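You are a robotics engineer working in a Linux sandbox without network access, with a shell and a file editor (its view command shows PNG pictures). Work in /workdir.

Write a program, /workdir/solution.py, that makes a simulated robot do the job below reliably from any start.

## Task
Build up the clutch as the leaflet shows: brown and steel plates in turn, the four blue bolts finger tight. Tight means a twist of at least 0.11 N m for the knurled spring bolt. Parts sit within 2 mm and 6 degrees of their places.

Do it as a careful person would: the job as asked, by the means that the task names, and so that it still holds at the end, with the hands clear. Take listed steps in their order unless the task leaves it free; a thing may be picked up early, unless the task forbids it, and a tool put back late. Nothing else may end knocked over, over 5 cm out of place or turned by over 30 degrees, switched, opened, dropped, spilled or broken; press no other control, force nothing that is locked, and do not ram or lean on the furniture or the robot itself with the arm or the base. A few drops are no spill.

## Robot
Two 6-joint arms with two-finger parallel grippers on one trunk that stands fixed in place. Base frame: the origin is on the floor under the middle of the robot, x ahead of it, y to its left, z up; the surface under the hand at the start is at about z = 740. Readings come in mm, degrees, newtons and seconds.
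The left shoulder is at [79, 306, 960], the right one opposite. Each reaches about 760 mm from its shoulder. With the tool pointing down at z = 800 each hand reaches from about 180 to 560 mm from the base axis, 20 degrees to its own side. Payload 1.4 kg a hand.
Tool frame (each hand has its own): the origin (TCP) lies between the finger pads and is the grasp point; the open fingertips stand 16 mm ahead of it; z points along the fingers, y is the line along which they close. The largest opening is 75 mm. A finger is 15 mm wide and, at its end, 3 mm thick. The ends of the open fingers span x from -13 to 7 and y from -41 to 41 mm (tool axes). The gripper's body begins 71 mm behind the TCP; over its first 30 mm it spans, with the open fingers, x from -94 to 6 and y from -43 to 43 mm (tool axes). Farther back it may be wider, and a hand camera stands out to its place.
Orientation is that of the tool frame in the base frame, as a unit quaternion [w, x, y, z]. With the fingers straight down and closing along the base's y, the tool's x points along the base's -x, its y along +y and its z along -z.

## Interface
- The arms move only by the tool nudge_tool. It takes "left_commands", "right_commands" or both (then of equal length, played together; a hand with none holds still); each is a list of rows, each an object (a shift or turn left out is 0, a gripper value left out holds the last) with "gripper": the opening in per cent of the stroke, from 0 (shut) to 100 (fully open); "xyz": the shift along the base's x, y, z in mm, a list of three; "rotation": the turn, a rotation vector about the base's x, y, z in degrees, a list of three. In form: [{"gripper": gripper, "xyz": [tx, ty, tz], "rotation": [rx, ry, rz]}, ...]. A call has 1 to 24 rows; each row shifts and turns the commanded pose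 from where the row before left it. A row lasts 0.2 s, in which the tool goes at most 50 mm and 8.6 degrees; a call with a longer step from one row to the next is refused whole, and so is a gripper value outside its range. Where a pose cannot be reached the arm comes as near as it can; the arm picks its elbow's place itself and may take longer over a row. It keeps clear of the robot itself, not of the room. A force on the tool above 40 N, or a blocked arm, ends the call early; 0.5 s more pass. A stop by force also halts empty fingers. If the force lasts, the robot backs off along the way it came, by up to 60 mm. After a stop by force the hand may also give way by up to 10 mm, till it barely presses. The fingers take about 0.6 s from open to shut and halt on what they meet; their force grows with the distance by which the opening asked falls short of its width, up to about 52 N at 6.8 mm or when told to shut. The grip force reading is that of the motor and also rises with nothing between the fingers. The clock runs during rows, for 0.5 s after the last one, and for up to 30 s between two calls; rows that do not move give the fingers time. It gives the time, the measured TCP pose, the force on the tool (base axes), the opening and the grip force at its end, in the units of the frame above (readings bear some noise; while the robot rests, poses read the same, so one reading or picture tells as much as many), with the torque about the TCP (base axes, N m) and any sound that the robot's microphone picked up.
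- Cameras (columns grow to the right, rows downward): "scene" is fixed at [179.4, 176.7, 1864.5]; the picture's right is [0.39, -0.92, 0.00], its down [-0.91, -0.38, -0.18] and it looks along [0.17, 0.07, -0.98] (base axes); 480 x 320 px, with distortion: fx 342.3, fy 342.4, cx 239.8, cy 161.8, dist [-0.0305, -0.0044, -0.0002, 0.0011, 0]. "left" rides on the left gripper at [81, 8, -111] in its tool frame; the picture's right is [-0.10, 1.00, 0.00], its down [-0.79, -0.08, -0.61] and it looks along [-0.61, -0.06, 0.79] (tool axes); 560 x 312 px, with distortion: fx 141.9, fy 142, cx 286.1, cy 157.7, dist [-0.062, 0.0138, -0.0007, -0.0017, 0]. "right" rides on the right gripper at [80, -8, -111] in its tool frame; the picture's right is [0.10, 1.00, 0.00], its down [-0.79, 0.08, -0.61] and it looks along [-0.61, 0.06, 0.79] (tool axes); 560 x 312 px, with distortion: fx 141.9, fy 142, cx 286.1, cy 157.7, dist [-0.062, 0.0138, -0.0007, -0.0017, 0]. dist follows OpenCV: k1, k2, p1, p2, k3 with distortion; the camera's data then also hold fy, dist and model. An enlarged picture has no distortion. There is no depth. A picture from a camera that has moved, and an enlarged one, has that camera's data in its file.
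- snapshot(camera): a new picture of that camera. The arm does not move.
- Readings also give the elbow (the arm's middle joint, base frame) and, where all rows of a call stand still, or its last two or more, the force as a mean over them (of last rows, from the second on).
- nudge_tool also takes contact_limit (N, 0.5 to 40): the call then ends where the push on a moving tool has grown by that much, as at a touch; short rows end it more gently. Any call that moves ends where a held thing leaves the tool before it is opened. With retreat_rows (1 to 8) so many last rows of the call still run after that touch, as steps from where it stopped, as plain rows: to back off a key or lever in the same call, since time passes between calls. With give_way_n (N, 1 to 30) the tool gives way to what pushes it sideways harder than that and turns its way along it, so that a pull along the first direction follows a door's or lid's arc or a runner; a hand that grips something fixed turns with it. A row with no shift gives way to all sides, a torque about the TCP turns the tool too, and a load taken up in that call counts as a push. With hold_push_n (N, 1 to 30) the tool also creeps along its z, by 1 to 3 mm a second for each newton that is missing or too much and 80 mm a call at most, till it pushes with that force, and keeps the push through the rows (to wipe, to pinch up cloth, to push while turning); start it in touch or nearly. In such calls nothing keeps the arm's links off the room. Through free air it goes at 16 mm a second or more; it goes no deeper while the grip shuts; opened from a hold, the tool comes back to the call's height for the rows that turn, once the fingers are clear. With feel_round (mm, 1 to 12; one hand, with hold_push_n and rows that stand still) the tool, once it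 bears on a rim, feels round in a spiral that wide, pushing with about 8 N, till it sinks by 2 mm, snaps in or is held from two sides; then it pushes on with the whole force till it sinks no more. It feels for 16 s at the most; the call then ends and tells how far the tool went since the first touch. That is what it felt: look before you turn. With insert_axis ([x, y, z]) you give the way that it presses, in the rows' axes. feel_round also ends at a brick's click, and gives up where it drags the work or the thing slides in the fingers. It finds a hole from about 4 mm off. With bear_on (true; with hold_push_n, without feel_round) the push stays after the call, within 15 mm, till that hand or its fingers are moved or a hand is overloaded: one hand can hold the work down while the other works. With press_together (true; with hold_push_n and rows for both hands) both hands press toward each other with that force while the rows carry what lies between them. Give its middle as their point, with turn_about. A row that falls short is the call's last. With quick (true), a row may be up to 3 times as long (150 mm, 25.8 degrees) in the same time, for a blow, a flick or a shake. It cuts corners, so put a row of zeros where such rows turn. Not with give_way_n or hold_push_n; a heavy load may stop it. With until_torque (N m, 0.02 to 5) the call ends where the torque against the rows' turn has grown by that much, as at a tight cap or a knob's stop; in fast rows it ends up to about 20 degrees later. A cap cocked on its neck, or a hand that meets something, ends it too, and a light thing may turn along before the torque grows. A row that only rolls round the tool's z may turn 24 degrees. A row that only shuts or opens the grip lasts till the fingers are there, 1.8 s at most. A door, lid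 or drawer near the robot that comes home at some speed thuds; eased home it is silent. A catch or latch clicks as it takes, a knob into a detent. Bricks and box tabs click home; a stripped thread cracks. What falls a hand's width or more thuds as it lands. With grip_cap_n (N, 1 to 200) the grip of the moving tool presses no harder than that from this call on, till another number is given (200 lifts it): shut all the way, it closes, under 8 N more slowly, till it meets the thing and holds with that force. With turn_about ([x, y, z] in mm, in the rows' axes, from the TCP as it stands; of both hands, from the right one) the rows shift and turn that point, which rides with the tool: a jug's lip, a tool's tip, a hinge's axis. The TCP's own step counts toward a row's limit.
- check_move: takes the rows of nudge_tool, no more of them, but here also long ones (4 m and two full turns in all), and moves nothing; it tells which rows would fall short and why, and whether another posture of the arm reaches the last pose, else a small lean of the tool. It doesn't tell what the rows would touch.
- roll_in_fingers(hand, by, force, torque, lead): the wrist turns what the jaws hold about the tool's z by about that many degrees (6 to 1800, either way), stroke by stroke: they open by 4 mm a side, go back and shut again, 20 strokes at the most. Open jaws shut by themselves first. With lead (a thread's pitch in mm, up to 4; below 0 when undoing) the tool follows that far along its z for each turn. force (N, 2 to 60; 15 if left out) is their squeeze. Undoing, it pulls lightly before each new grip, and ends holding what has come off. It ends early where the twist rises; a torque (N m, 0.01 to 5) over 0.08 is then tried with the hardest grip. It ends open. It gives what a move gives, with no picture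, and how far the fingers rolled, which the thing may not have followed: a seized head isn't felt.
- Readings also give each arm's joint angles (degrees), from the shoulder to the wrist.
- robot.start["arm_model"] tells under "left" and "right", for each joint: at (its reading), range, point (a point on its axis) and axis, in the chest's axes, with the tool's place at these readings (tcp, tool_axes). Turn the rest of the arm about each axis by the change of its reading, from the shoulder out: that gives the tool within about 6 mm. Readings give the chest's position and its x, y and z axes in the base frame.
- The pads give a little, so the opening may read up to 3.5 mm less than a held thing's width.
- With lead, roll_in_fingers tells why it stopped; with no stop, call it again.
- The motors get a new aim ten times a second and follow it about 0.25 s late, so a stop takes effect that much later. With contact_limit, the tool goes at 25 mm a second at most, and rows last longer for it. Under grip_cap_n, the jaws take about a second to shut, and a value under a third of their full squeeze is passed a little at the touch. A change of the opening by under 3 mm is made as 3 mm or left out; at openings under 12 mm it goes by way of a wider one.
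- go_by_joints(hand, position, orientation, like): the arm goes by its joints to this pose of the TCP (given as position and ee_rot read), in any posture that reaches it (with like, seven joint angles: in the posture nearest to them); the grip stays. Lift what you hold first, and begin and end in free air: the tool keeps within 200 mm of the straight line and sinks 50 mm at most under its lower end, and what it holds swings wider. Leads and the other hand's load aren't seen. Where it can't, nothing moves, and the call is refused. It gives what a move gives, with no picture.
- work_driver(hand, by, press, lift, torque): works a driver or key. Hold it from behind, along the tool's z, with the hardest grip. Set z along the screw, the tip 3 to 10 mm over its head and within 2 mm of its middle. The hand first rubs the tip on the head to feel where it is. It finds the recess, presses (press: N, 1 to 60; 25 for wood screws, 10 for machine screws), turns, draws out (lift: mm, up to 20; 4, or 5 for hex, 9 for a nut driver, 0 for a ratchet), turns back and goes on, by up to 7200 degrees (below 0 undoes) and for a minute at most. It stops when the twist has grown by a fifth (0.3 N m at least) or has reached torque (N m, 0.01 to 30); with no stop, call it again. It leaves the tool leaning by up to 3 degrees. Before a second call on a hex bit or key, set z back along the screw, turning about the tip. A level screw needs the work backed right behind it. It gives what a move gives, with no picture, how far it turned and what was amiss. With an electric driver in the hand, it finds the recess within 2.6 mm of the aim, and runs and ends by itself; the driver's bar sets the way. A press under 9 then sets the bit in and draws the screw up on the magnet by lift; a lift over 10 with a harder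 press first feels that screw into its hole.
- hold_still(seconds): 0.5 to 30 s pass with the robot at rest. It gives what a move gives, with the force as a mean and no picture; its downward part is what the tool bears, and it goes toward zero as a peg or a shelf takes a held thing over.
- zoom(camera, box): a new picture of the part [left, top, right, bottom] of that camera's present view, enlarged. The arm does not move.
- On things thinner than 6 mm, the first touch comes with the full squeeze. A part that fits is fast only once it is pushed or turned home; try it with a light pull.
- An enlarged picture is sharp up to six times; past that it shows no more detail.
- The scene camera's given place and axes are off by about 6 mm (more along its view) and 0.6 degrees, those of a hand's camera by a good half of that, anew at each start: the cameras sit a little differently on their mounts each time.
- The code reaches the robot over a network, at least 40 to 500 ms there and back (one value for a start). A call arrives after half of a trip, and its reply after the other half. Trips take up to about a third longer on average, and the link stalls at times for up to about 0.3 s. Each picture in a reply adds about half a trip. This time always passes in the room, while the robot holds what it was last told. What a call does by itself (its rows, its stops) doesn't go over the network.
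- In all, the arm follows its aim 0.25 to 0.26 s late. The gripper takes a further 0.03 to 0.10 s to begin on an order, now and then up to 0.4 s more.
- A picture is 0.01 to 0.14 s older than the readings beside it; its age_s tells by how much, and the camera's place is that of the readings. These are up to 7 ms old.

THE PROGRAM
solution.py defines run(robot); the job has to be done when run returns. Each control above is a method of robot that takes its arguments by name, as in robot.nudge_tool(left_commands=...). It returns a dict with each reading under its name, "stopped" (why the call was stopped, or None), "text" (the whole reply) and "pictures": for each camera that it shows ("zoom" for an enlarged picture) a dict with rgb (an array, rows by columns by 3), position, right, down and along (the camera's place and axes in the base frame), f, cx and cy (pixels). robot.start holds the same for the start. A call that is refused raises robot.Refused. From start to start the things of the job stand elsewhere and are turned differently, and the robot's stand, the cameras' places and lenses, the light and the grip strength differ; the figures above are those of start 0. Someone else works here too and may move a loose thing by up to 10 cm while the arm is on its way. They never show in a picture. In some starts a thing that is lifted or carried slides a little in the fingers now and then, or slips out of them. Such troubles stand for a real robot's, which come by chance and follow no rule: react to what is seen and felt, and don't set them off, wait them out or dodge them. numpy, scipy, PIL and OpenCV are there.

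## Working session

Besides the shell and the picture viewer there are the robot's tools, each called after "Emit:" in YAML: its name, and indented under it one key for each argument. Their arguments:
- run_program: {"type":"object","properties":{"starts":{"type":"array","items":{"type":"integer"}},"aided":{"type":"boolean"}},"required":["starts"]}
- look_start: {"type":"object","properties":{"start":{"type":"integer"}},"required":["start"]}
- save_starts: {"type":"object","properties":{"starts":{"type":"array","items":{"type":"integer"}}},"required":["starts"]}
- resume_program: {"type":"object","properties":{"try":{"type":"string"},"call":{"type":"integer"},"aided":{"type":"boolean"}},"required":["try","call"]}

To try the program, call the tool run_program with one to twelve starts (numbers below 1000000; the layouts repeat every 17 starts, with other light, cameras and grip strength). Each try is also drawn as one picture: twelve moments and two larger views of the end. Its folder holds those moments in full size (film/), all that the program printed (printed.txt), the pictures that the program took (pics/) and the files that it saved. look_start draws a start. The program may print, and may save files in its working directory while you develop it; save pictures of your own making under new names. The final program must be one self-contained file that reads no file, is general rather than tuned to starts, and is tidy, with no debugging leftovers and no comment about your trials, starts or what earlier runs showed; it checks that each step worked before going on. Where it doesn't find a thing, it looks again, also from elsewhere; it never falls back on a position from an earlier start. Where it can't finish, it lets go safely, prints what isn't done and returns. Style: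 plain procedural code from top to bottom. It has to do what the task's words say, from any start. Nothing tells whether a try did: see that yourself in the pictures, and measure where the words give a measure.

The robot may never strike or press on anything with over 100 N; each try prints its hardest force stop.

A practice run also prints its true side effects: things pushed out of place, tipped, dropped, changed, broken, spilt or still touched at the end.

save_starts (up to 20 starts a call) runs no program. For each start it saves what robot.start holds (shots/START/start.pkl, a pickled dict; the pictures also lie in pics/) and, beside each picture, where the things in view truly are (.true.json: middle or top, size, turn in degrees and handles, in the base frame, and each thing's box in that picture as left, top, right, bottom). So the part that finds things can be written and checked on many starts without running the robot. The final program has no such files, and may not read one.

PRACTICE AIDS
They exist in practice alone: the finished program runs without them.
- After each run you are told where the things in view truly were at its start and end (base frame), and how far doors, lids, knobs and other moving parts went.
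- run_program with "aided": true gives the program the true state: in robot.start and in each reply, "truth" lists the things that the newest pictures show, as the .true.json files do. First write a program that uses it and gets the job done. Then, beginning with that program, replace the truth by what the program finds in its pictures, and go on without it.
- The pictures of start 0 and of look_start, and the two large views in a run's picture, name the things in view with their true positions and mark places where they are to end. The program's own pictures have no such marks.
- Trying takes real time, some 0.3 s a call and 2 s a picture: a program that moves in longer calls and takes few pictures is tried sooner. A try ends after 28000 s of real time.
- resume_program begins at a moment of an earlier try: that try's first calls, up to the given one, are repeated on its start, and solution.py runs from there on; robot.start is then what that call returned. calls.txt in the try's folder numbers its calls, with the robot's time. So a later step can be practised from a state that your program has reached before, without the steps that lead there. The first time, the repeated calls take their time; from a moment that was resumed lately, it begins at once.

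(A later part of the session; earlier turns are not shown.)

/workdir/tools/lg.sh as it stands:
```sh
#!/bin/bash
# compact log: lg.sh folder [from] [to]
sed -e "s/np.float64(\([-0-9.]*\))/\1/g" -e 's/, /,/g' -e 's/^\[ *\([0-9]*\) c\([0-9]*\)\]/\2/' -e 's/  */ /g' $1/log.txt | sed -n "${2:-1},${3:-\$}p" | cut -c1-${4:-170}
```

View /workdir/runs/034_start105/film.png

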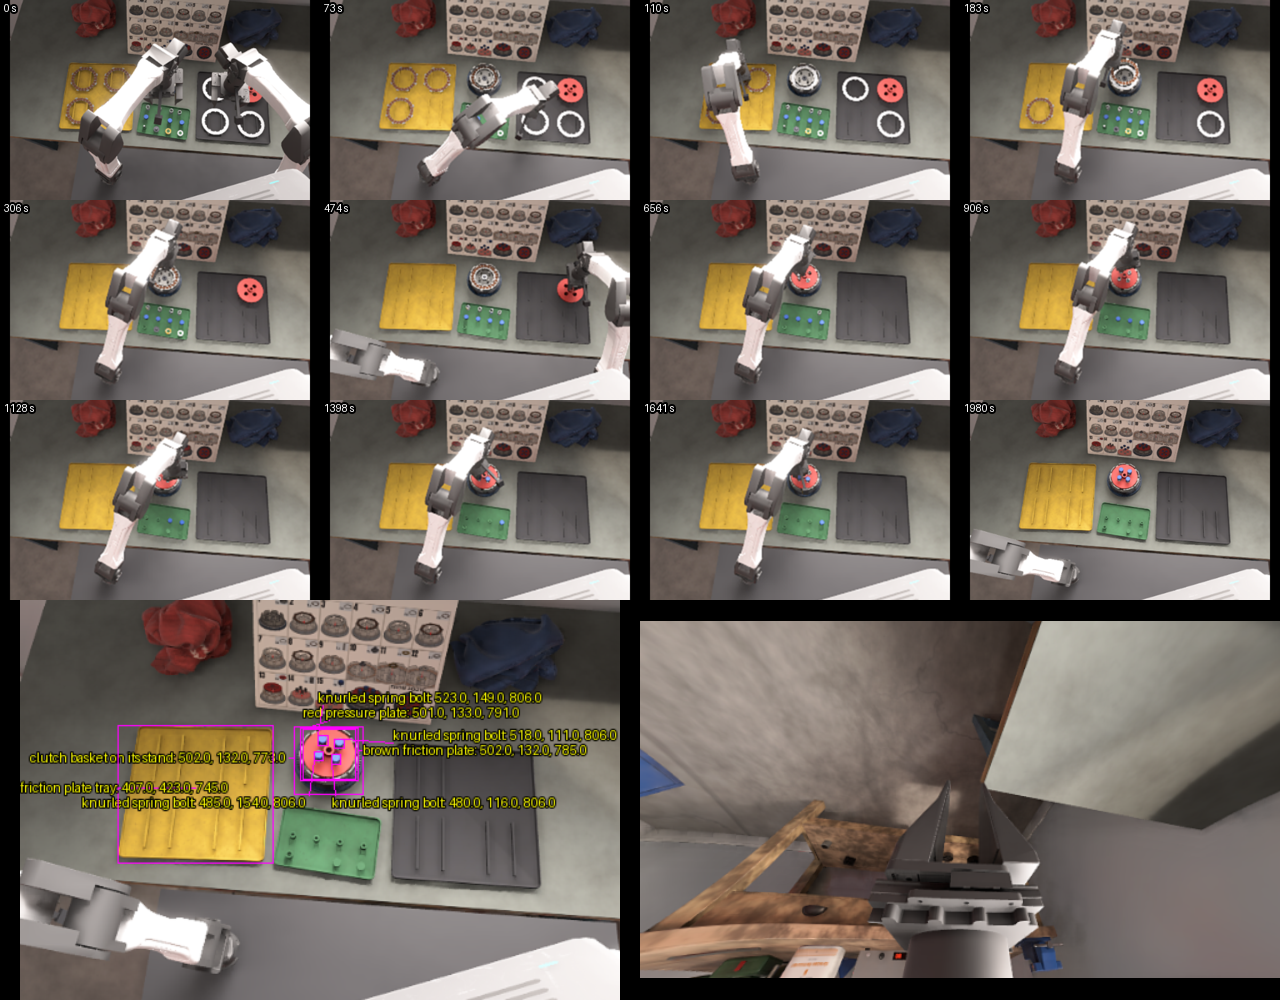

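```bash
cd /workdir && for s in 102 104 105 107 109 111 112 116 117 118; do echo "== $s"; tools/lg.sh runs/034_start$s | grep "firm\|DONE.*bolt\|TROUBLE bolt\|TRUE bolt" | awk '/firm/{printf "[%s.%s h%s t%s] ",$3,$4,$6,$8} /DONE|TROUBLE/{print $0}' | cut -c1-420; done
```

```text
== 102
[12.1 h67.43 t0.02] [12.2 h67.43 t0.02] [12.3 h67.43 t-0.01] [12.4 h67.43 t0.0] [13.1 h67.02 t-0.03] [13.2 h67.02 t0.0] [13.3 h67.02 t-0.02] [13.4 h67.02 t0.0] [14.1 h66.56 t0.05] [14.2 h66.56 t0.01] [14.3 h66.56 t0.01] [14.4 h66.56 t0.02] [15.1 h66.19 t0.09] [15.2 h66.19 t0.06] [15.3 h66.19 t0.05] [15.4 h66.19 t0.15] [16.1 h65.91 t0.31] [17.1 h65.92 t0.25] 776 DONE 17 bolt real 3355 cpu 119
[13.1 h67.44 t-0.0] [13.2 h67.44 t0.03] [13.3 h67.44 t0.01] [13.4 h67.44 t-0.04] [14.1 h67.03 t-0.02] [14.2 h67.03 t-0.0] [14.3 h67.03 t-0.02] [14.4 h67.03 t-0.03] [15.1 h66.66 t-0.01] [15.2 h66.66 t-0.01] [15.3 h66.66 t-0.03] [15.4 h66.66 t0.09] [16.1 h66.34 t0.35] [17.1 h66.27 t0.27] 901 DONE 18 bolt real 4507 cpu 140
[13.1 h67.47 t0.0] [13.2 h67.47 t-0.03] [13.3 h67.47 t-0.03] [13.4 h67.47 t-0.01] [14.1 h67.13 t0.01] [14.2 h67.13 t0.02] [14.3 h67.13 t-0.03] [14.4 h67.13 t-0.01] [15.1 h66.79 t-0.0] [15.2 h66.79 t0.0] [15.3 h66.79 t0.01] [15.4 h66.79 t0.0] [16.1 h66.39 t0.0] [16.2 h66.39 t0.07] [16.3 h66.39 t0.26] [17.1 h66.2 t0.22] 1026 DONE 19 bolt real 5702 cpu 163
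[13.1 h67.29 t0.01] [13.2 h67.29 t-0.02] [13.3 h67.29 t0.0] [13.4 h67.29 t-0.02] [14.1 h66.9 t0.03] [14.2 h66.9 t0.0] [14.3 h66.9 t0.07] [14.4 h66.9 t0.0] [15.1 h66.55 t-0.01] [15.2 h66.55 t-0.01] [15.3 h66.55 t-0.02] [15.4 h66.55 t0.01] [16.1 h66.2 t0.22] [17.1 h66.1 t0.31] 1149 DONE 20 bolt real 6916 cpu 179
== 104
597 TROUBLE bolt RuntimeError the bolt doesn't get tight
[16.1 h67.31 t-0.06] [16.2 h67.31 t-0.08] [16.3 h67.31 t-0.03] [16.4 h67.31 t-0.0] [17.1 h66.95 t-0.03] [17.2 h66.95 t-0.09] [17.3 h66.95 t-0.03] [17.4 h66.95 t-0.01] [18.1 h66.54 t-0.0] [18.2 h66.54 t-0.01] [18.3 h66.54 t0.0] [18.4 h66.54 t0.12] [19.1 h66.26 t0.1] [19.2 h66.26 t0.15] [19.3 h66.26 t0.1] [19.4 h66.26 t0.04] [20.1 h66.14 t0.13] [20.2 h66.14 t0.16] [21.1 h66.24 t0.14] [21.2 h66.24 t0.2] 823 DONE 17 bolt
[17.1 h67.25 t-0.04] [17.2 h67.25 t-0.05] [17.3 h67.25 t-0.03] [17.4 h67.25 t0.01] [18.1 h66.93 t-0.02] [18.2 h66.93 t-0.06] [18.3 h66.93 t-0.01] [18.4 h66.93 t0.04] [19.1 h66.58 t0.19] [20.1 h66.52 t0.15] [20.2 h66.52 t0.18] 961 DONE 18 bolt real 5169 cpu 194
[15.1 h67.32 t0.0] [15.2 h67.32 t-0.04] [15.3 h67.32 t0.04] [15.4 h67.32 t-0.03] [16.1 h66.9 t-0.02] [16.2 h66.9 t-0.04] [16.3 h66.9 t0.15] [16.4 h66.9 t0.18] [17.1 h66.55 t0.12] [17.2 h66.55 t0.22] 1081 DONE 19 bolt real 6508 cpu 215
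[18.1 h67.27 t-0.03] [18.2 h67.27 t-0.03] [18.3 h67.27 t-0.04] [18.4 h67.27 t0.03] [19.1 h66.96 t-0.01] [19.2 h66.96 t-0.06] [19.3 h66.96 t-0.03] [19.4 h66.96 t0.02] [20.1 h66.64 t-0.02] [20.2 h66.64 t0.01] [20.3 h66.64 t0.12] [20.4 h66.64 t0.14] [21.1 h66.41 t0.12] [21.2 h66.41 t0.07] [21.3 h66.41 t0.14] [21.4 h66.41 t0.14] [22.1 h66.3 t0.27] [23.1 h66.39 t0.24] 1242 DONE 20 bolt real 8320 cpu 238
== 105
[12.1 h67.42 t0.01] [12.2 h67.42 t-0.01] [12.3 h67.42 t-0.0] [12.4 h67.42 t-0.01] [13.1 h67.18 t0.02] [13.2 h67.18 t0.01] [13.3 h67.18 t0.02] [13.4 h67.18 t-0.01] [14.1 h66.78 t-0.02] [14.2 h66.78 t-0.01] [14.3 h66.78 t-0.0] [14.4 h66.78 t-0.01] [15.1 h66.41 t0.06] [15.2 h66.41 t0.09] [15.3 h66.41 t0.1] [15.4 h66.41 t0.17] [16.1 h66.11 t0.34] 638 DONE 17 bolt real 2802 cpu 113
[14.1 h67.39 t-0.01] [14.2 h67.39 t0.02] [14.3 h67.39 t0.06] [14.4 h67.39 t0.04] [15.1 h67.03 t0.0] [15.2 h67.03 t0.01] [15.3 h67.03 t0.0] [15.4 h67.03 t0.04] [16.1 h66.63 t0.26] [17.1 h66.55 t0.36] 760 DONE 18 bolt real 4031 cpu 128
[13.1 h67.38 t-0.02] [13.2 h67.38 t0.02] [13.3 h67.38 t-0.01] [13.4 h67.38 t-0.06] [14.1 h67.08 t0.0] [14.2 h67.08 t0.01] [14.3 h67.08 t-0.02] [14.4 h67.08 t-0.02] [15.1 h66.71 t-0.02] [15.2 h66.71 t0.0] [15.3 h66.71 t0.02] [15.4 h66.71 t0.01] [16.1 h66.3 t0.25] [17.1 h66.18 t0.36] 891 DONE 19 bolt real 5363 cpu 145
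[13.1 h67.41 t0.01] [13.2 h67.41 t-0.01] [13.3 h67.41 t-0.01] [13.4 h67.41 t-0.0] [14.1 h67.07 t-0.05] [14.2 h67.07 t-0.02] [14.3 h67.07 t-0.01] [14.4 h67.07 t0.0] [15.1 h66.74 t-0.0] [15.2 h66.74 t-0.03] [15.3 h66.74 t-0.02] [15.4 h66.74 t0.04] [16.1 h66.36 t0.31] [17.1 h66.3 t0.23] 1016 DONE 20 bolt real 6787 cpu 161
== 107
[13.1 h67.15 t-0.04] [13.2 h67.15 t0.01] [13.3 h67.15 t0.0] [13.4 h67.15 t0.04] [14.1 h66.78 t0.04] [14.2 h66.78 t0.0] [14.3 h66.78 t0.02] [14.4 h66.78 t-0.02] [15.1 h66.33 t0.02] [15.2 h66.33 t0.1] [15.3 h66.33 t0.08] [15.4 h66.33 t0.21] [16.1 h65.99 t0.28] 654 DONE 17 bolt real 2644 cpu 110
[14.1 h67.12 t0.02] [14.2 h67.12 t0.02] [14.3 h67.12 t0.03] [14.4 h67.12 t-0.03] [15.1 h66.74 t0.02] [15.2 h66.74 t0.04] [15.3 h66.74 t0.0] [15.4 h66.74 t0.05] [16.1 h66.35 t0.29] [17.1 h66.33 t0.24] 780 DONE 18 bolt real 3708 cpu 126
[13.1 h67.43 t0.03] [13.2 h67.43 t-0.0] [13.3 h67.43 t0.03] [13.4 h67.43 t0.0] [14.1 h67.1 t0.01] [14.2 h67.1 t-0.0] [14.3 h67.1 t-0.01] [14.4 h67.1 t-0.03] [15.1 h66.74 t0.04] [15.2 h66.74 t0.04] [15.3 h66.74 t0.07] [15.4 h66.74 t-0.02] [16.1 h66.36 t0.19] [17.1 h66.28 t0.33] 899 DONE 19 bolt real 4798 cpu 146
[13.1 h67.3 t0.07] [13.2 h67.3 t0.01] [13.3 h67.3 t-0.02] [13.4 h67.3 t0.02] [14.1 h66.94 t0.07] [14.2 h66.94 t0.04] [14.3 h66.94 t-0.01] [14.4 h66.94 t0.07] [15.1 h66.57 t0.01] [15.2 h66.57 t0.07] [15.3 h66.57 t0.0] [15.4 h66.57 t0.05] [16.1 h66.24 t0.3] [17.1 h66.18 t0.26] 1018 DONE 20 bolt real 5839 cpu 160
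== 109
[13.1 h67.42 t-0.03] [13.2 h67.42 t-0.06] [13.3 h67.42 t-0.01] [13.4 h67.42 t0.02] [14.1 h67.1 t-0.06] [14.2 h67.1 t-0.0] [14.3 h67.1 t-0.03] [14.4 h67.1 t-0.02] [15.1 h66.6 t0.03] [15.2 h66.6 t-0.02] [15.3 h66.6 t0.08] [15.4 h66.6 t0.18] [16.1 h66.21 t0.25] 843 DONE 17 bolt real 3398 cpu 221
[15.1 h67.25 t-0.03] [15.2 h67.25 t-0.04] [15.3 h67.25 t0.01] [15.4 h67.25 t-0.02] [16.1 h66.85 t-0.02] [16.2 h66.85 t-0.03] [16.3 h66.85 t0.02] [16.4 h66.85 t0.12] [17.1 h66.39 t0.3] [18.1 h66.33 t0.28] 1007 DONE 18 bolt real 4816 cpu 253
[13.1 h67.45 t-0.02] [13.2 h67.45 t0.0] [13.3 h67.45 t0.01] [13.4 h67.45 t-0.02] [14.1 h67.05 t0.02] [14.2 h67.05 t0.04] [14.3 h67.05 t-0.02] [14.4 h67.05 t-0.04] [15.1 h66.7 t0.05] [15.2 h66.7 t0.02] [15.3 h66.7 t0.03] [15.4 h66.7 t0.01] [16.1 h66.32 t0.26] [17.1 h66.23 t0.23] 1126 DONE 19 bolt real 6053 cpu 273
[14.1 h67.29 t-0.01] [14.2 h67.29 t-0.0] [14.3 h67.29 t-0.01] [14.4 h67.29 t-0.02] [15.1 h66.91 t0.01] [15.2 h66.91 t-0.05] [15.3 h66.91 t-0.03] [15.4 h66.91 t0.02] [16.1 h66.51 t0.2] [17.1 h66.44 t0.19] 1262 DONE 20 bolt real 7631 cpu 296
== 111
[16.1 h67.25 t0.04] [16.2 h67.25 t0.01] [16.3 h67.25 t0.05] [16.4 h67.25 t-0.03] [17.1 h66.89 t0.05] [17.2 h66.89 t0.02] [17.3 h66.89 t0.01] [17.4 h66.89 t0.02] [18.1 h66.64 t0.05] [18.2 h66.64 t0.06] [18.3 h66.64 t0.07] [18.4 h66.64 t0.07] [19.1 h66.37 t0.09] [19.2 h66.37 t0.15] [19.3 h66.37 t0.15] [19.4 h66.37 t0.19] [20.1 h66.17 t0.17] 667 DONE 17 bolt real 3195 cpu 129
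[17.1 h67.25 t0.07] [17.2 h67.25 t-0.0] [17.3 h67.25 t0.01] [17.4 h67.25 t-0.03] [18.1 h66.91 t0.01] [18.2 h66.91 t0.01] [18.3 h66.91 t0.02] [18.4 h66.91 t0.05] [19.1 h66.57 t0.31] [20.1 h66.53 t0.18] 811 DONE 18 bolt real 4844 cpu 174
[14.1 h66.97 t0.04] [14.2 h66.97 t0.03] [14.3 h66.97 t0.02] [14.4 h66.97 t0.01] [15.1 h66.72 t0.04] [15.2 h66.72 t-0.0] [15.3 h66.72 t-0.0] [15.4 h66.72 t-0.02] [16.1 h66.49 t0.08] [16.2 h66.49 t0.25] [17.1 h66.39 t0.22] 933 DONE 19 bolt real 6214 cpu 205
963 TROUBLE bolt RuntimeError the basket is lost from sight
989 TROUBLE bolt RuntimeError the basket is lost from sight
1008 TROUBLE bolt RuntimeError the basket is lost from sight
1037 TROUBLE bolt RuntimeError the basket is lost from sight
1059 TROUBLE bolt RuntimeError the hand comes down on something
[16.1 h67.28 t-0.03] [16.2 h67.28 t0.05] [16.3 h67.28 t0.02] [16.4 h67.28 t0.0] [17.1 h66.98 t-0.05] [17.2 h66.98 t0.02] [17.3 h66.98 t0.03] [17.4 h66.98 t-0.01] [18.1 h66.67 t-0.01] [18.2 h66.67 t0.09] [18.3 h66.67 t0.14] [18.4 h66.67 t0.17] [19.1 h66.41 t0.13] [19.2 h66.41 t0.23] 1179 DONE 20 bolt real 8356 cpu 269
== 112
[13.1 h67.21 t-0.0] [13.2 h67.21 t-0.02] [13.3 h67.21 t0.01] [13.4 h67.21 t0.02] [14.1 h66.88 t0.06] [14.2 h66.88 t-0.0] [14.3 h66.88 t-0.01] [14.4 h66.88 t-0.02] [15.1 h66.5 t0.02] [15.2 h66.5 t0.08] [15.3 h66.5 t0.04] [15.4 h66.5 t0.18] [16.1 h66.11 t0.31] 612 DONE 17 bolt real 2699 cpu 108
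[14.1 h67.19 t-0.02] [14.2 h67.19 t-0.02] [14.3 h67.19 t-0.01] [14.4 h67.19 t0.03] [15.1 h66.84 t-0.04] [15.2 h66.84 t0.03] [15.3 h66.84 t-0.01] [15.4 h66.84 t0.09] [16.1 h66.44 t0.38] [17.1 h66.37 t0.25] 730 DONE 18 bolt real 3833 cpu 116
[14.1 h67.16 t0.02] [14.2 h67.16 t0.04] [14.3 h67.16 t0.01] [14.4 h67.16 t0.0] [15.1 h66.78 t0.05] [15.2 h66.78 t-0.02] [15.3 h66.78 t0.04] [15.4 h66.78 t-0.0] [16.1 h66.4 t0.21] [17.1 h66.34 t0.4] 858 DONE 19 bolt real 5007 cpu 127
[13.1 h67.42 t-0.03] [13.2 h67.42 t-0.02] [13.3 h67.42 t0.01] [13.4 h67.42 t-0.03] [14.1 h67.05 t-0.01] [14.2 h67.05 t0.01] [14.3 h67.05 t-0.03] [14.4 h67.05 t-0.05] [15.1 h66.69 t0.01] [15.2 h66.69 t-0.04] [15.3 h66.69 t-0.03] [15.4 h66.69 t0.04] [16.1 h66.33 t0.27] [17.1 h66.28 t0.26] 989 DONE 20 bolt real 6268 cpu 138
== 116
[17.1 h67.37 t-0.01] [17.2 h67.37 t-0.04] [17.3 h67.37 t-0.01] [17.4 h67.37 t-0.01] [18.1 h67.05 t0.02] [18.2 h67.05 t-0.01] [18.3 h67.05 t-0.01] [18.4 h67.05 t-0.01] [19.1 h66.82 t0.02] [19.2 h66.82 t0.02] [19.3 h66.82 t0.04] [19.4 h66.82 t0.04] [20.1 h66.57 t0.09] [20.2 h66.57 t0.13] [20.3 h66.57 t0.06] [20.4 h66.57 t0.1] [21.1 h66.37 t0.22] [22.1 h66.39 t0.17] 1170 DONE 17 bolt real 4683 cpu 184
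[17.1 h67.37 t0.02] [17.2 h67.37 t-0.0] [17.3 h67.37 t-0.05] [17.4 h67.37 t0.02] [18.1 h67.06 t0.01] [18.2 h67.06 t-0.01] [18.3 h67.06 t0.0] [18.4 h67.06 t-0.08] [19.1 h66.75 t-0.02] [19.2 h66.75 t-0.01] [19.3 h66.75 t0.1] [19.4 h66.75 t0.12] [20.1 h66.48 t0.22] [21.1 h66.5 t0.09] [21.2 h66.5 t0.2] 1327 DONE 18 bolt real 6158 cpu 214
[17.1 h67.2 t0.02] [17.2 h67.2 t0.01] [17.3 h67.2 t-0.02] [17.4 h67.2 t-0.01] [18.1 h66.89 t0.01] [18.2 h66.89 t0.02] [18.3 h66.89 t0.01] [18.4 h66.89 t0.03] [19.1 h66.56 t0.16] [20.1 h66.5 t0.17] 1461 DONE 19 bolt real 7659 cpu 240
[20.1 h67.37 t-0.0] [20.2 h67.37 t-0.0] [20.3 h67.37 t-0.01] [20.4 h67.37 t0.02] [21.1 h67.16 t-0.02] [21.2 h67.16 t0.03] [21.3 h67.16 t-0.05] [21.4 h67.16 t-0.0] 
== 117
[20.1 h67.38 t0.04] [20.2 h67.38 t0.02] [20.3 h67.38 t0.02] [20.4 h67.38 t0.02] [21.1 h67.05 t0.04] [21.2 h67.05 t-0.01] [21.3 h67.05 t0.03] [21.4 h67.05 t0.06] [22.1 h66.8 t0.09] [22.2 h66.8 t0.08] [22.3 h66.8 t0.25] [23.1 h66.64 t0.28] 691 DONE 17 bolt real 3303 cpu 132
[18.1 h67.43 t0.07] [18.2 h67.43 t0.06] [18.3 h67.43 t0.04] [18.4 h67.43 t-0.01] [19.1 h67.12 t0.04] [19.2 h67.12 t0.03] [19.3 h67.12 t0.02] [19.4 h67.12 t0.01] [20.1 h66.8 t0.02] [20.2 h66.8 t0.05] [20.3 h66.8 t0.16] [21.1 h66.57 t0.3] 827 DONE 18 bolt real 4873 cpu 161
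[16.1 h67.44 t0.06] [16.2 h67.44 t0.01] [16.3 h67.44 t0.01] [16.4 h67.44 t0.03] [17.1 h67.11 t0.01] [17.2 h67.11 t0.05] [17.3 h67.11 t0.02] [17.4 h67.11 t0.02] [18.1 h66.79 t0.02] [18.2 h66.79 t0.09] [18.3 h66.79 t0.24] [19.1 h66.57 t0.26] 966 DONE 19 bolt real 6238 cpu 190
[19.1 h67.43 t0.07] [19.2 h67.43 t0.08] [19.3 h67.43 t0.03] [19.4 h67.43 t0.02] [20.1 h67.15 t0.03] [20.2 h67.15 t0.06] [20.3 h67.15 t0.02] [20.4 h67.15 t-0.0] [21.1 h66.86 t0.05] [21.2 h66.86 t0.02] [21.3 h66.86 t0.04] [21.4 h66.86 t0.1] [22.1 h66.57 t0.26] [23.1 h66.51 t0.22] 1114 DONE 20 bolt real 8019 cpu 212
== 118
[26.1 h67.38 t-0.03] [26.2 h67.38 t-0.03] [26.3 h67.38 t0.03] [27.1 h67.18 t-0.07] [27.2 h67.18 t0.0] [27.3 h67.18 t0.06] [28.1 h66.96 t-0.0] [28.2 h66.96 t-0.05] [28.3 h66.96 t0.01] [29.1 h66.73 t-0.03] [29.2 h66.73 t0.05] [29.3 h66.73 t0.1] [30.1 h66.5 t0.02] [30.2 h66.5 t0.06] [30.3 h66.5 t0.2] [31.1 h66.29 t0.15] [31.2 h66.29 t0.1] [31.3 h66.29 t0.15] [32.1 h66.21 t0.25] 780 DONE 17 bolt real 3924 cpu 129
[22.1 h67.49 t-0.04] [22.2 h67.49 t-0.07] [22.3 h67.49 t-0.03] [23.1 h67.26 t-0.06] [23.2 h67.26 t-0.08] [23.3 h67.26 t0.06] [24.1 h67.0 t-0.04] [24.2 h67.0 t-0.09] [24.3 h67.0 t0.0] [25.1 h66.82 t-0.01] [25.2 h66.82 t-0.08] [25.3 h66.82 t0.04] [26.1 h66.57 t-0.06] [26.2 h66.57 t0.01] [26.3 h66.57 t0.14] [27.1 h66.3 t0.13] [27.2 h66.3 t0.18] [28.1 h66.26 t0.16] 931 DONE 18 bolt real 5588 cpu 163
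[20.1 h67.22 t-0.01] [20.2 h67.22 t-0.08] [20.3 h67.22 t-0.03] [20.4 h67.22 t0.01] [21.1 h66.95 t-0.05] [21.2 h66.95 t-0.03] [21.3 h66.95 t-0.06] [21.4 h66.95 t-0.03] [22.1 h66.58 t0.03] [22.2 h66.58 t0.08] [22.3 h66.58 t0.16] [23.1 h66.45 t0.2] 1089 DONE 19 bolt real 7292 cpu 202
[32.1 h67.42 t0.0] [32.2 h67.42 t0.0] [33.1 h67.28 t-0.06] [33.2 h67.28 t-0.03] [34.1 h67.09 t-0.1] [34.2 h67.09 t0.02] [35.1 h66.88 t-0.04] [35.2 h66.88 t-0.05] [36.1 h66.84 t-0.07] [36.2 h66.84 t-0.02] [37.1 h66.69 t-0.05] [37.2 h66.69 t0.01] [38.1 h66.49 t-0.03] [38.2 h66.49 t-0.0] [39.1 h66.31 t-0.05] [39.2 h66.31 t0.14] [40.1 h66.26 t0.12] [40.2 h66.26 t0.27] [41.1 h66.23 t0.11] [41.2 h66.23 t0.18] 1280 DONE 20 
```

```bash
cd /workdir && n=$(grep -n "DONE 10" runs/034_start103/log.txt | cut -d: -f1); tools/lg.sh runs/034_start103 $n $((n+150)) 220
```

```text
525 DONE 10 needle bearing real 1299 cpu 130
527 green tray 0.27 ([-86.66,-26.61,8.72,2.89,-0.67,1.42],0.93)
528 basket 0.94 ([11.8,5.32,7.13,0.77,-0.69,0.27],1.0)
542 find left {'washer': (0,[0.31,0.28]),'spring': (3,[0.99,0.81,0.66,0.54,0.28]),'bolt': (4,[0.95,0.92,0.87,0.83,0.44])}
544 green tray 0.15 ([-4.08,-21.27,-3.48,-0.29,0.07,0.73],1.0)
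545 basket 0.97 ([10.26,7.23,-0.34,1.19,-0.75,-0.49],1.0)
563 find left {'washer': (0,[0.0,0.0]),'spring': (3,[0.9,0.88,0.83,0.58,0.2]),'bolt': (0,[0.47,0.44,0.4,0.38,0.36])}
565 green tray 0.12 ([40.18,12.32,62.71,-1.1,-0.1,-36.16],0.66)
566 basket 0.92 ([-21.43,-21.15,-5.65,-3.03,1.71,-0.15],1.0)
583 find left {'washer': (0,[0.19,0.17]),'spring': (0,[0.23,0.21]),'bolt': (0,[0.4,0.38,0.3,0.29,0.28])}
588 green tray 0.38 ([-0.68,-6.65,-4.05,1.0,-0.69,1.57],1.0)
589 basket 0.89 ([-0.42,0.78,0.83,0.12,-0.03,0.07],1.0)
604 find right {'washer': (0,[0.51,0.0]),'spring': (4,[0.9,0.89,0.83,0.82,0.5]),'bolt': (4,[0.84,0.84,0.79,0.78,0.37])}
609 green tray 0.1 ([15.88,-13.84,8.34,-0.02,-0.02,12.11],0.4)
610 basket 0.9 ([12.67,5.14,0.88,1.12,-0.94,-0.15],0.9)
628 find left {'washer': (0,[0.0,0.0]),'spring': (0,[0.0]),'bolt': (0,[0.49,0.41,0.39,0.39,0.32])}
636 fallen scene washer 230 [(0.54,[313.0,254.0,14.0],54),(0.52,[338.0,130.0,22.0],68),(0.45,[364.0,309.0,13.0],48),(0.29,[503.0,-29.0,4.0],5)]
638 basket 0.95 ([-2.07,8.76,5.66,0.72,0.03,0.67],1.0)
647 fallen left washer 230 [(0.37,[538.0,-30.0,12.0],38),(0.3,[540.0,-32.0,10.0],25),(0.3,[388.0,193.0,1.0],9),(0.3,[616.0,96.0,16.0],63)]
649 basket 0.96 ([-4.16,-7.99,-2.88,-0.98,0.25,-0.24],1.0)
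658 fallen left washer 230 [(0.38,[473.0,42.0,8.0],35),(0.31,[523.0,-38.0,3.0],5),(0.2,[385.0,196.0,8.0],33),(0.2,[323.0,75.0,13.0],1)]
660 basket 0.97 ([13.63,14.85,3.81,2.08,-1.0,-0.03],1.0)
670 fallen left washer 230 [(0.27,[557.0,51.0,12.0],48),(0.25,[544.0,-36.0,6.0],19),(0.2,[323.0,318.0,13.0],0),(0.02,[320.0,60.0,-5.0],13)]
672 basket 0.97 ([-4.42,-8.81,-0.36,-1.06,0.25,-0.2],1.0)
680 fallen left washer 230 [(0.31,[511.0,59.0,13.0],35),(0.29,[472.0,-6.0,3.0],6),(0.26,[509.0,63.0,19.0],23),(0.26,[536.0,-38.0,4.0],8)]
682 basket 0.92 ([-15.25,-10.47,-5.21,-1.48,1.28,0.22],1.0)
690 fallen left washer 230 [(0.42,[436.0,-23.0,10.0],41),(0.41,[514.0,-20.0,14.0],41),(0.35,[455.0,41.0,8.0],41),(0.31,[543.0,-4.0,11.0],9)]
692 basket 0.91 ([-3.96,-4.69,-4.34,-0.62,0.59,-0.39],1.0)
697 fallen left washer 230 [(0.39,[450.0,46.0,20.0],47),(0.32,[499.0,-14.0,22.0],46),(0.29,[536.0,-23.0,21.0],36),(0.23,[549.0,-37.0,3.0],34)]
697 plan left washer [507.0,164.0,798.0] w 25.6 head -91 lean 24 28 cost 72 127
699 green tray 0.29 ([0.87,1.35,-20.74,-0.55,-0.25,1.72],1.0)
700 fallen left washer 32 [(0.51,[346.0,295.0,-1.0],39),(0.48,[347.0,295.0,-1.0],40)]
700 found washer [-14.93,24.75,-46.36,-21.53,-12.72,29.46] 39.12 0 False
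700 plan left washer [507.0,164.0,798.0] w 25.6 head -61 lean 10 40 cost 113 197
702 green tray 0.37 ([21.0,-24.78,-18.92,-2.28,-0.37,-0.19],1.0)
703 fallen left washer 32 [(0.57,[359.0,286.0,10.0],49),(0.18,[383.0,294.0,20.0],42),(0.17,[399.0,267.0,3.0],3),(0.11,[330.0,334.0,-6.0],1)]
703 found washer [4.8,8.11,16.8,-91.55,12.43,87.77] 49.46 0 False
703 plan left washer [507.0,164.0,798.0] w 25.6 head 31 lean 40 32 cost 127 188
705 TROUBLE washer RuntimeError the left arm fell short of its goal
707 TROUBLE washer RuntimeError the left arm fell short of its goal
711 basket 0.98 ([0.33,-0.38,-6.2,0.64,-0.58,0.11],1.0)
711 landmark basket [-3.6,5.09,0.0,0.0,0.0,0.11]
712 green tray 0.21 ([-4.39,0.28,-2.1,-0.63,-0.38,1.6],1.0)
714 green tray 0.27 ([-87.01,-9.6,8.85,2.88,-1.03,2.62],0.88)
715 basket 0.94 ([14.23,16.75,10.26,2.14,-1.55,0.65],1.0)
729 find left {'washer': (0,[0.34,0.23]),'spring': (2,[0.94,0.82,0.61,0.34,0.18]),'bolt': (4,[0.92,0.92,0.91,0.83,0.49])}
731 green tray 0.38 ([7.63,-19.65,-7.66,-1.12,0.34,1.63],1.0)
732 basket 0.97 ([10.3,7.12,0.43,1.13,-0.69,-0.32],1.0)
750 find left {'washer': (0,[0.0,0.0]),'spring': (3,[0.93,0.87,0.82,0.56,0.29]),'bolt': (0,[0.45,0.42,0.4,0.36,0.35])}
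752 green tray 0.11 ([39.13,6.03,58.5,0.87,-1.52,-35.04],0.66)
753 basket 0.92 ([-21.47,-21.32,-5.46,-3.01,1.8,-0.17],1.0)
770 find left {'washer': (0,[0.16,0.0]),'spring': (0,[0.25,0.24]),'bolt': (0,[0.43,0.39,0.36,0.34,0.32])}
775 green tray 0.38 ([-4.55,-4.98,-3.34,0.7,-0.59,2.38],1.0)
776 basket 0.89 ([-0.33,-0.12,-1.08,-0.06,0.08,-0.01],1.0)
791 find right {'washer': (0,[0.5,0.32]),'spring': (3,[0.91,0.91,0.81,0.61,0.32]),'bolt': (4,[0.84,0.82,0.79,0.78,0.39])}
796 green tray 0.11 ([13.33,-41.98,-5.94,-0.02,-0.02,23.94],0.4)
797 basket 0.9 ([12.19,5.06,0.58,1.2,-0.82,-0.19],0.9)
815 find left {'washer': (0,[0.0,0.0]),'spring': (0,[0.0]),'bolt': (0,[0.43,0.43,0.34,0.33,0.3])}
823 fallen scene washer 238 [(0.53,[353.0,165.0,13.0],58),(0.53,[321.0,258.0,13.0],54),(0.31,[503.0,-29.0,3.0],10),(0.25,[487.0,3.0,4.0],3)]
825 basket 0.95 ([-1.68,9.2,5.68,0.62,-0.04,0.72],1.0)
834 fallen left washer 238 [(0.35,[540.0,-30.0,11.0],24),(0.28,[383.0,198.0,12.0],5),(0.26,[613.0,94.0,14.0],51),(0.24,[548.0,-9.0,4.0],16)]
836 basket 0.95 ([-4.07,-8.39,-2.7,-1.1,0.25,-0.32],1.0)
846 fallen left washer 238 [(0.55,[469.0,42.0,14.0],55),(0.52,[330.0,44.0,14.0],55),(0.47,[347.0,50.0,23.0],51),(0.3,[325.0,44.0,11.0],46)]
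848 basket 0.97 ([13.4,14.98,4.06,2.17,-1.1,0.03],1.0)
858 fallen left washer 238 [(0.36,[511.0,50.0,13.0],36),(0.28,[560.0,50.0,10.0],31),(0.26,[556.0,53.0,13.0],43),(0.17,[345.0,43.0,-2.0],13)]
860 basket 0.96 ([-4.6,-9.85,-0.75,-1.1,0.31,-0.38],1.0)
869 fallen left washer 238 [(0.54,[492.0,40.0,8.0],46),(0.33,[521.0,45.0,-2.0],7),(0.26,[355.0,76.0,4.0],2),(0.25,[352.0,49.0,5.0],4)]
871 basket 0.94 ([-14.44,-8.43,-4.94,-1.48,1.34,0.49],1.0)
879 fallen left washer 238 [(0.55,[349.0,46.0,24.0],59),(0.5,[328.0,39.0,11.0],59),(0.41,[484.0,45.0,16.0],43),(0.33,[325.0,42.0,7.0],41)]
881 basket 0.91 ([-4.3,-4.77,-3.92,-0.57,0.41,-0.41],1.0)
886 fallen left washer 238 [(0.39,[485.0,41.0,11.0],45),(0.36,[452.0,39.0,10.0],53),(0.25,[534.0,-22.0,22.0],41),(0.18,[533.0,-22.0,23.0],30)]
886 plan left washer [507.0,164.0,798.0] w 25.6 head -69 lean 23 52 cost 32 131
888 basket 0.97 ([-14.07,3.66,-14.1,-0.96,0.12,0.19],0.39)
889 fallen left washer 32 [(0.36,[479.0,48.0,17.0],60),(0.33,[499.0,48.0,17.0],58),(0.21,[528.0,24.0,3.0],27),(0.2,[527.0,24.0,3.0],35)]
889 TROUBLE washer RuntimeError the washer is not where it was seen
894 basket 0.98 ([0.36,-0.43,-6.25,0.63,-0.58,0.1],1.0)
894 landmark basket [-3.6,5.08,0.0,0.0,0.0,0.1]
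895 green tray 0.25 ([-0.74,38.41,-26.71,-1.67,0.71,-1.9],1.0)
897 green tray 0.26 ([-86.62,-10.38,8.15,2.78,-1.02,2.54],0.89)
898 basket 0.94 ([14.12,15.72,9.53,2.12,-1.42,0.49],1.0)
912 find left {'washer': (0,[0.33,0.21]),'spring': (1,[0.8,0.63,0.53,0.29,0.24]),'bolt': (4,[0.92,0.92,0.89,0.89,0.41])}
914 green tray 0.37 ([8.4,-16.09,-13.25,-0.73,0.1,1.74],1.0)
915 basket 0.97 ([10.56,7.41,0.77,1.15,-0.69,-0.23],1.0)
933 find left {'washer': (0,[0.0,0.0]),'spring': (3,[0.93,0.85,0.83,0.55,0.25]),'bolt': (0,[0.41,0.4,0.37,0.37,0.36])}
935 green tray 0.15 ([39.04,4.98,61.29,0.12,-1.57,-33.35],0.66)
936 basket 0.9 ([-22.05,-22.34,-6.04,-2.97,1.8,-0.33],1.0)
953 find left {'washer': (0,[0.22,0.0]),'spring': (0,[0.25]),'bolt': (0,[0.39,0.37,0.36,0.35,0.33])}
958 green tray 0.38 ([-3.62,-6.64,-4.22,0.94,-0.73,2.37],1.0)
959 basket 0.89 ([0.14,-0.39,0.09,-0.02,0.02,-0.04],1.0)
974 find right {'washer': (0,[0.57,0.34]),'spring': (3,[0.92,0.89,0.82,0.56,0.53]),'bolt': (4,[0.84,0.82,0.78,0.78,0.36])}
979 green tray 0.1 ([19.22,-18.6,0.77,0.02,-0.0,11.9],0.41)
980 basket 0.9 ([12.68,6.25,1.5,1.03,-0.89,-0.13],0.9)
998 find left {'washer': (0,[0.12,0.11]),'spring': (0,[0.0]),'bolt': (0,[0.46,0.42,0.35,0.32,0.3])}
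1007 fallen scene washer 321 [(0.54,[322.0,254.0,14.0],54),(0.54,[316.0,255.0,14.0],54),(0.47,[363.0,311.0,13.0],49),(0.37,[354.0,166.0,12.0],46)]
1010 basket 0.95 ([-18.68,-6.73,-3.96,-1.49,1.5,0.55],1.0)
1021 fallen left washer 321 [(0.49,[545.0,-32.0,22.0],49),(0.29,[289.0,47.0,5.0],4),(0.26,[285.0,-4.0,17.0],34),(0.24,[322.0,-58.0,16.0],26)]
1023 basket 0.94 ([17.38,14.27,10.59,2.24,-1.86,0.16],1.0)
1035 fallen left washer 321 [(0.59,[612.0,95.0,17.0],68),(0.54,[297.0,-66.0,12.0],41),(0.31,[547.0,-40.0,4.0],7),(0.28,[345.0,287.0,6.0],54)]
1037 basket 0.95 ([-4.89,-8.44,-3.29,-1.11,0.55,-0.26],1.0)
1048 fallen left washer 321 [(0.54,[281.0,43.0,14.0],55),(0.41,[519.0,41.0,10.0],45),(0.26,[281.0,46.0,10.0],36),(0.22,[286.0,-43.0,-3.0],6)]
1050 basket 0.94 ([-1.05,-0.06,-0.18,-0.14,0.05,-0.0],1.0)
1061 fallen left washer 321 [(0.55,[455.0,-67.0,11.0],42),(0.54,[281.0,43.0,14.0],55),(0.51,[280.0,41.0,12.0],55),(0.5,[312.0,45.0,18.0],60)]
1063 basket 0.96 ([15.19,15.92,4.43,2.29,-1.14,0.08],1.0)
1076 fallen left washer 321 [(0.42,[512.0,238.0,21.0],58),(0.33,[520.0,56.0,11.0],27),(0.24,[559.0,48.0,12.0],47),(0.24,[345.0,-63.0,4.0],7)]
1078 basket 0.96 ([-4.77,-8.7,-1.39,-1.08,0.35,-0.24],1.0)
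1088 fallen left washer 321 [(0.54,[351.0,45.0,12.0],46),(0.44,[504.0,239.0,21.0],51),(0.36,[518.0,48.0,5.0],9),(0.31,[352.0,47.0,2.0],4)]
1090 basket 0.88 ([-29.23,-19.35,-17.87,-3.23,1.66,0.11],0.43)
1091 green tray 0.43 ([17.11,-6.28,19.16,-0.39,0.07,-5.68],0.22)
1099 fallen left washer 321 [(0.36,[363.0,24.0,25.0],61),(0.31,[614.0,118.0,5.0],7),(0.26,[604.0,114.0,16.0],28),(0.24,[607.0,90.0,13.0],47)]
1101 basket 0.94 ([-14.77,-9.54,-3.23,-1.51,1.2,0.34],1.0)
1113 fallen left washer 321 [(0.55,[324.0,41.0,15.0],59),(0.53,[523.0,-16.0,19.0],40),(0.3,[532.0,-23.0,20.0],28),(0.28,[547.0,-37.0,4.0],5)]
1115 basket 0.93 ([-3.82,-5.66,-5.18,-0.59,0.6,-0.44],0.99)
1123 fallen left washer 321 [(0.26,[442.0,-94.0,3.0],5),(0.18,[321.0,-99.0,-3.0],8),(0.16,[343.0,-70.0,-4.0],8),(0.09,[501.0,51.0,32.0],48)]
1123 plan left washer [507.0,164.0,798.0] w 25.6 head 11 lean 58 56 cost 231 341
1125 basket 0.33 ([3.86,11.63,-12.8,1.26,0.99,3.44],0.31)
1126 fallen left washer 32 [(0.31,[649.0,64.0,9.0],57),(0.23,[635.0,55.0,17.0],41),(0.23,[643.0,57.0,3.0],5),(0.18,[648.0,95.0,4.0],15)]
1126 TROUBLE washer RuntimeError the washer is not where it was seen
1131 basket 0.98 ([0.46,-0.55,-6.38,0.63,-0.58,0.1],1.0)
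1131 landmark basket [-3.59,5.07,0.0,0.0,0.0,0.1]
1132 green tray 0.23 ([-6.75,38.08,-35.13,2.0,-5.81,2.32],1.0)
1134 green tray 0.24 ([-47.82,-6.52,5.52,0.78,1.01,2.83],1.0)
1135 basket 0.94 ([14.02,16.74,9.92,2.19,-1.58,0.56],1.0)
1149 find left {'washer': (0,[0.36,0.2]),'spring': (2,[0.82,0.66,0.61,0.3,0.23]),'bolt': (4,[0.92,0.92,0.89,0.79,0.49])}
1151 green tray 0.37 ([6.85,-19.48,-8.18,-0.93,0.23,1.51],1.0)
1152 basket 0.96 ([9.52,6.0,-0.22,1.15,-0.58,-0.52],1.0)
1170 find left {'washer': (0,[0.0,0.0]),'spring': (3,[0.93,0.85,0.8,0.55,0.31]),'bolt': (0,[0.5,0.43,0.38,0.37,0.36])}
1172 green tray 0.12 ([48.06,8.9,89.75,-2.17,-2.46,0.82],0.78)
1173 basket 0.91 ([-20.95,-20.02,-5.46,-3.05,1.78,-0.03],1.0)
1190 find left {'washer': (0,[0.18,0.18]),'spring': (0,[0.26,0.21,0.0]),'bolt': (0,[0.45,0.39,0.37,0.34,0.32])}
1195 green tray 0.38 ([-3.17,-6.09,-3.97,0.87,-0.69,2.37],1.0)
1196 basket 0.89 ([0.65,0.01,0.87,0.04,-0.08,-0.03],1.0)
1211 find right {'washer': (0,[0.6,0.32]),'spring': (3,[0.92,0.91,0.79,0.57,0.55]),'bolt': (4,[0.84,0.82,0.8,0.78,0.37])}
1216 green tray 0.08 ([18.26,-19.81,0.87,-0.04,-0.03,12.19],0.41)
1217 basket 0.91 ([12.2,4.82,0.95,1.17,-0.92,-0.16],0.9)
1235 find left {'washer': (0,[0.08,0.0]),'spring': (0,[0.0]),'bolt': (0,[0.42,0.42,0.27,0.27,0.26])}
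1244 fallen scene washer 321 [(0.54,[325.0,257.0,15.0],54),(0.53,[321.0,257.0,14.0],54),(0.37,[355.0,165.0,12.0],49),(0.36,[532.0,-84.0,4.0],5)]
1247 basket 0.96 ([-18.7,-6.21,-2.83,-1.64,1.45,0.43],1.0)
1257 fallen left washer 321 [(0.51,[551.0,-42.0,14.0],49),(0.37,[289.0,44.0,18.0],50),(0.28,[286.0,50.0,12.0],6),(0.26,[540.0,-32.0,10.0],30)]
1259 basket 0.96 ([8.77,-0.74,0.29,0.82,-0.66,-0.28],0.83)
1268 fallen left washer 321 [(0.3,[496.0,38.0,5.0],44),(0.23,[371.0,-101.0,-3.0],3),(0.15,[362.0,-49.0,18.0],5),(-0.22,[447.0,35.0,-17.0],9)]
1270 basket 0.95 ([9.04,14.99,10.1,1.42,-1.04,0.56],1.0)
1282 fallen left washer 321 [(0.55,[358.0,-66.0,11.0],41),(0.3,[540.0,-31.0,10.0],32),(0.29,[538.0,-30.0,12.0],36),(0.28,[548.0,-37.0,4.0],3)]
1284 basket 0.95 ([-5.49,-7.94,-4.33,-1.0,0.54,-0.31],1.0)
1295 fallen left washer 321 [(0.55,[333.0,43.0,14.0],55),(0.3,[282.0,43.0,10.0],39),(0.24,[316.0,31.0,-2.0],56),(0.2,[283.0,46.0,5.0],13)]
1297 basket 0.94 ([-0.85,-0.92,0.12,-0.15,0.03,0.02],1.0)
1308 fallen left washer 321 [(0.47,[285.0,37.0,6.0],56),(0.32,[282.0,44.0,11.0],43),(0.28,[344.0,-56.0,17.0],26),(0.19,[298.0,77.0,4.0],1)]
1310 basket 0.93 ([5.94,-0.1,-1.94,0.5,-0.34,-0.28],0.89)
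1320 fallen left washer 321 [(0.36,[529.0,52.0,20.0],36),(0.28,[522.0,-95.0,4.0],5),(0.2,[462.0,48.0,3.0],3),(-0.18,[503.0,33.0,-11.0],14)]
1322 basket 0.97 ([8.81,15.52,6.64,1.75,-0.83,0.22],1.0)
1335 fallen left washer 321 [(0.55,[552.0,-33.0,14.0],51),(0.54,[334.0,-63.0,11.0],35),(0.28,[307.0,-38.0,4.0],10),(0.24,[305.0,50.0,3.0],8)]
1337 basket 0.97 ([-4.93,-8.33,-1.93,-0.99,0.35,-0.25],1.0)
```

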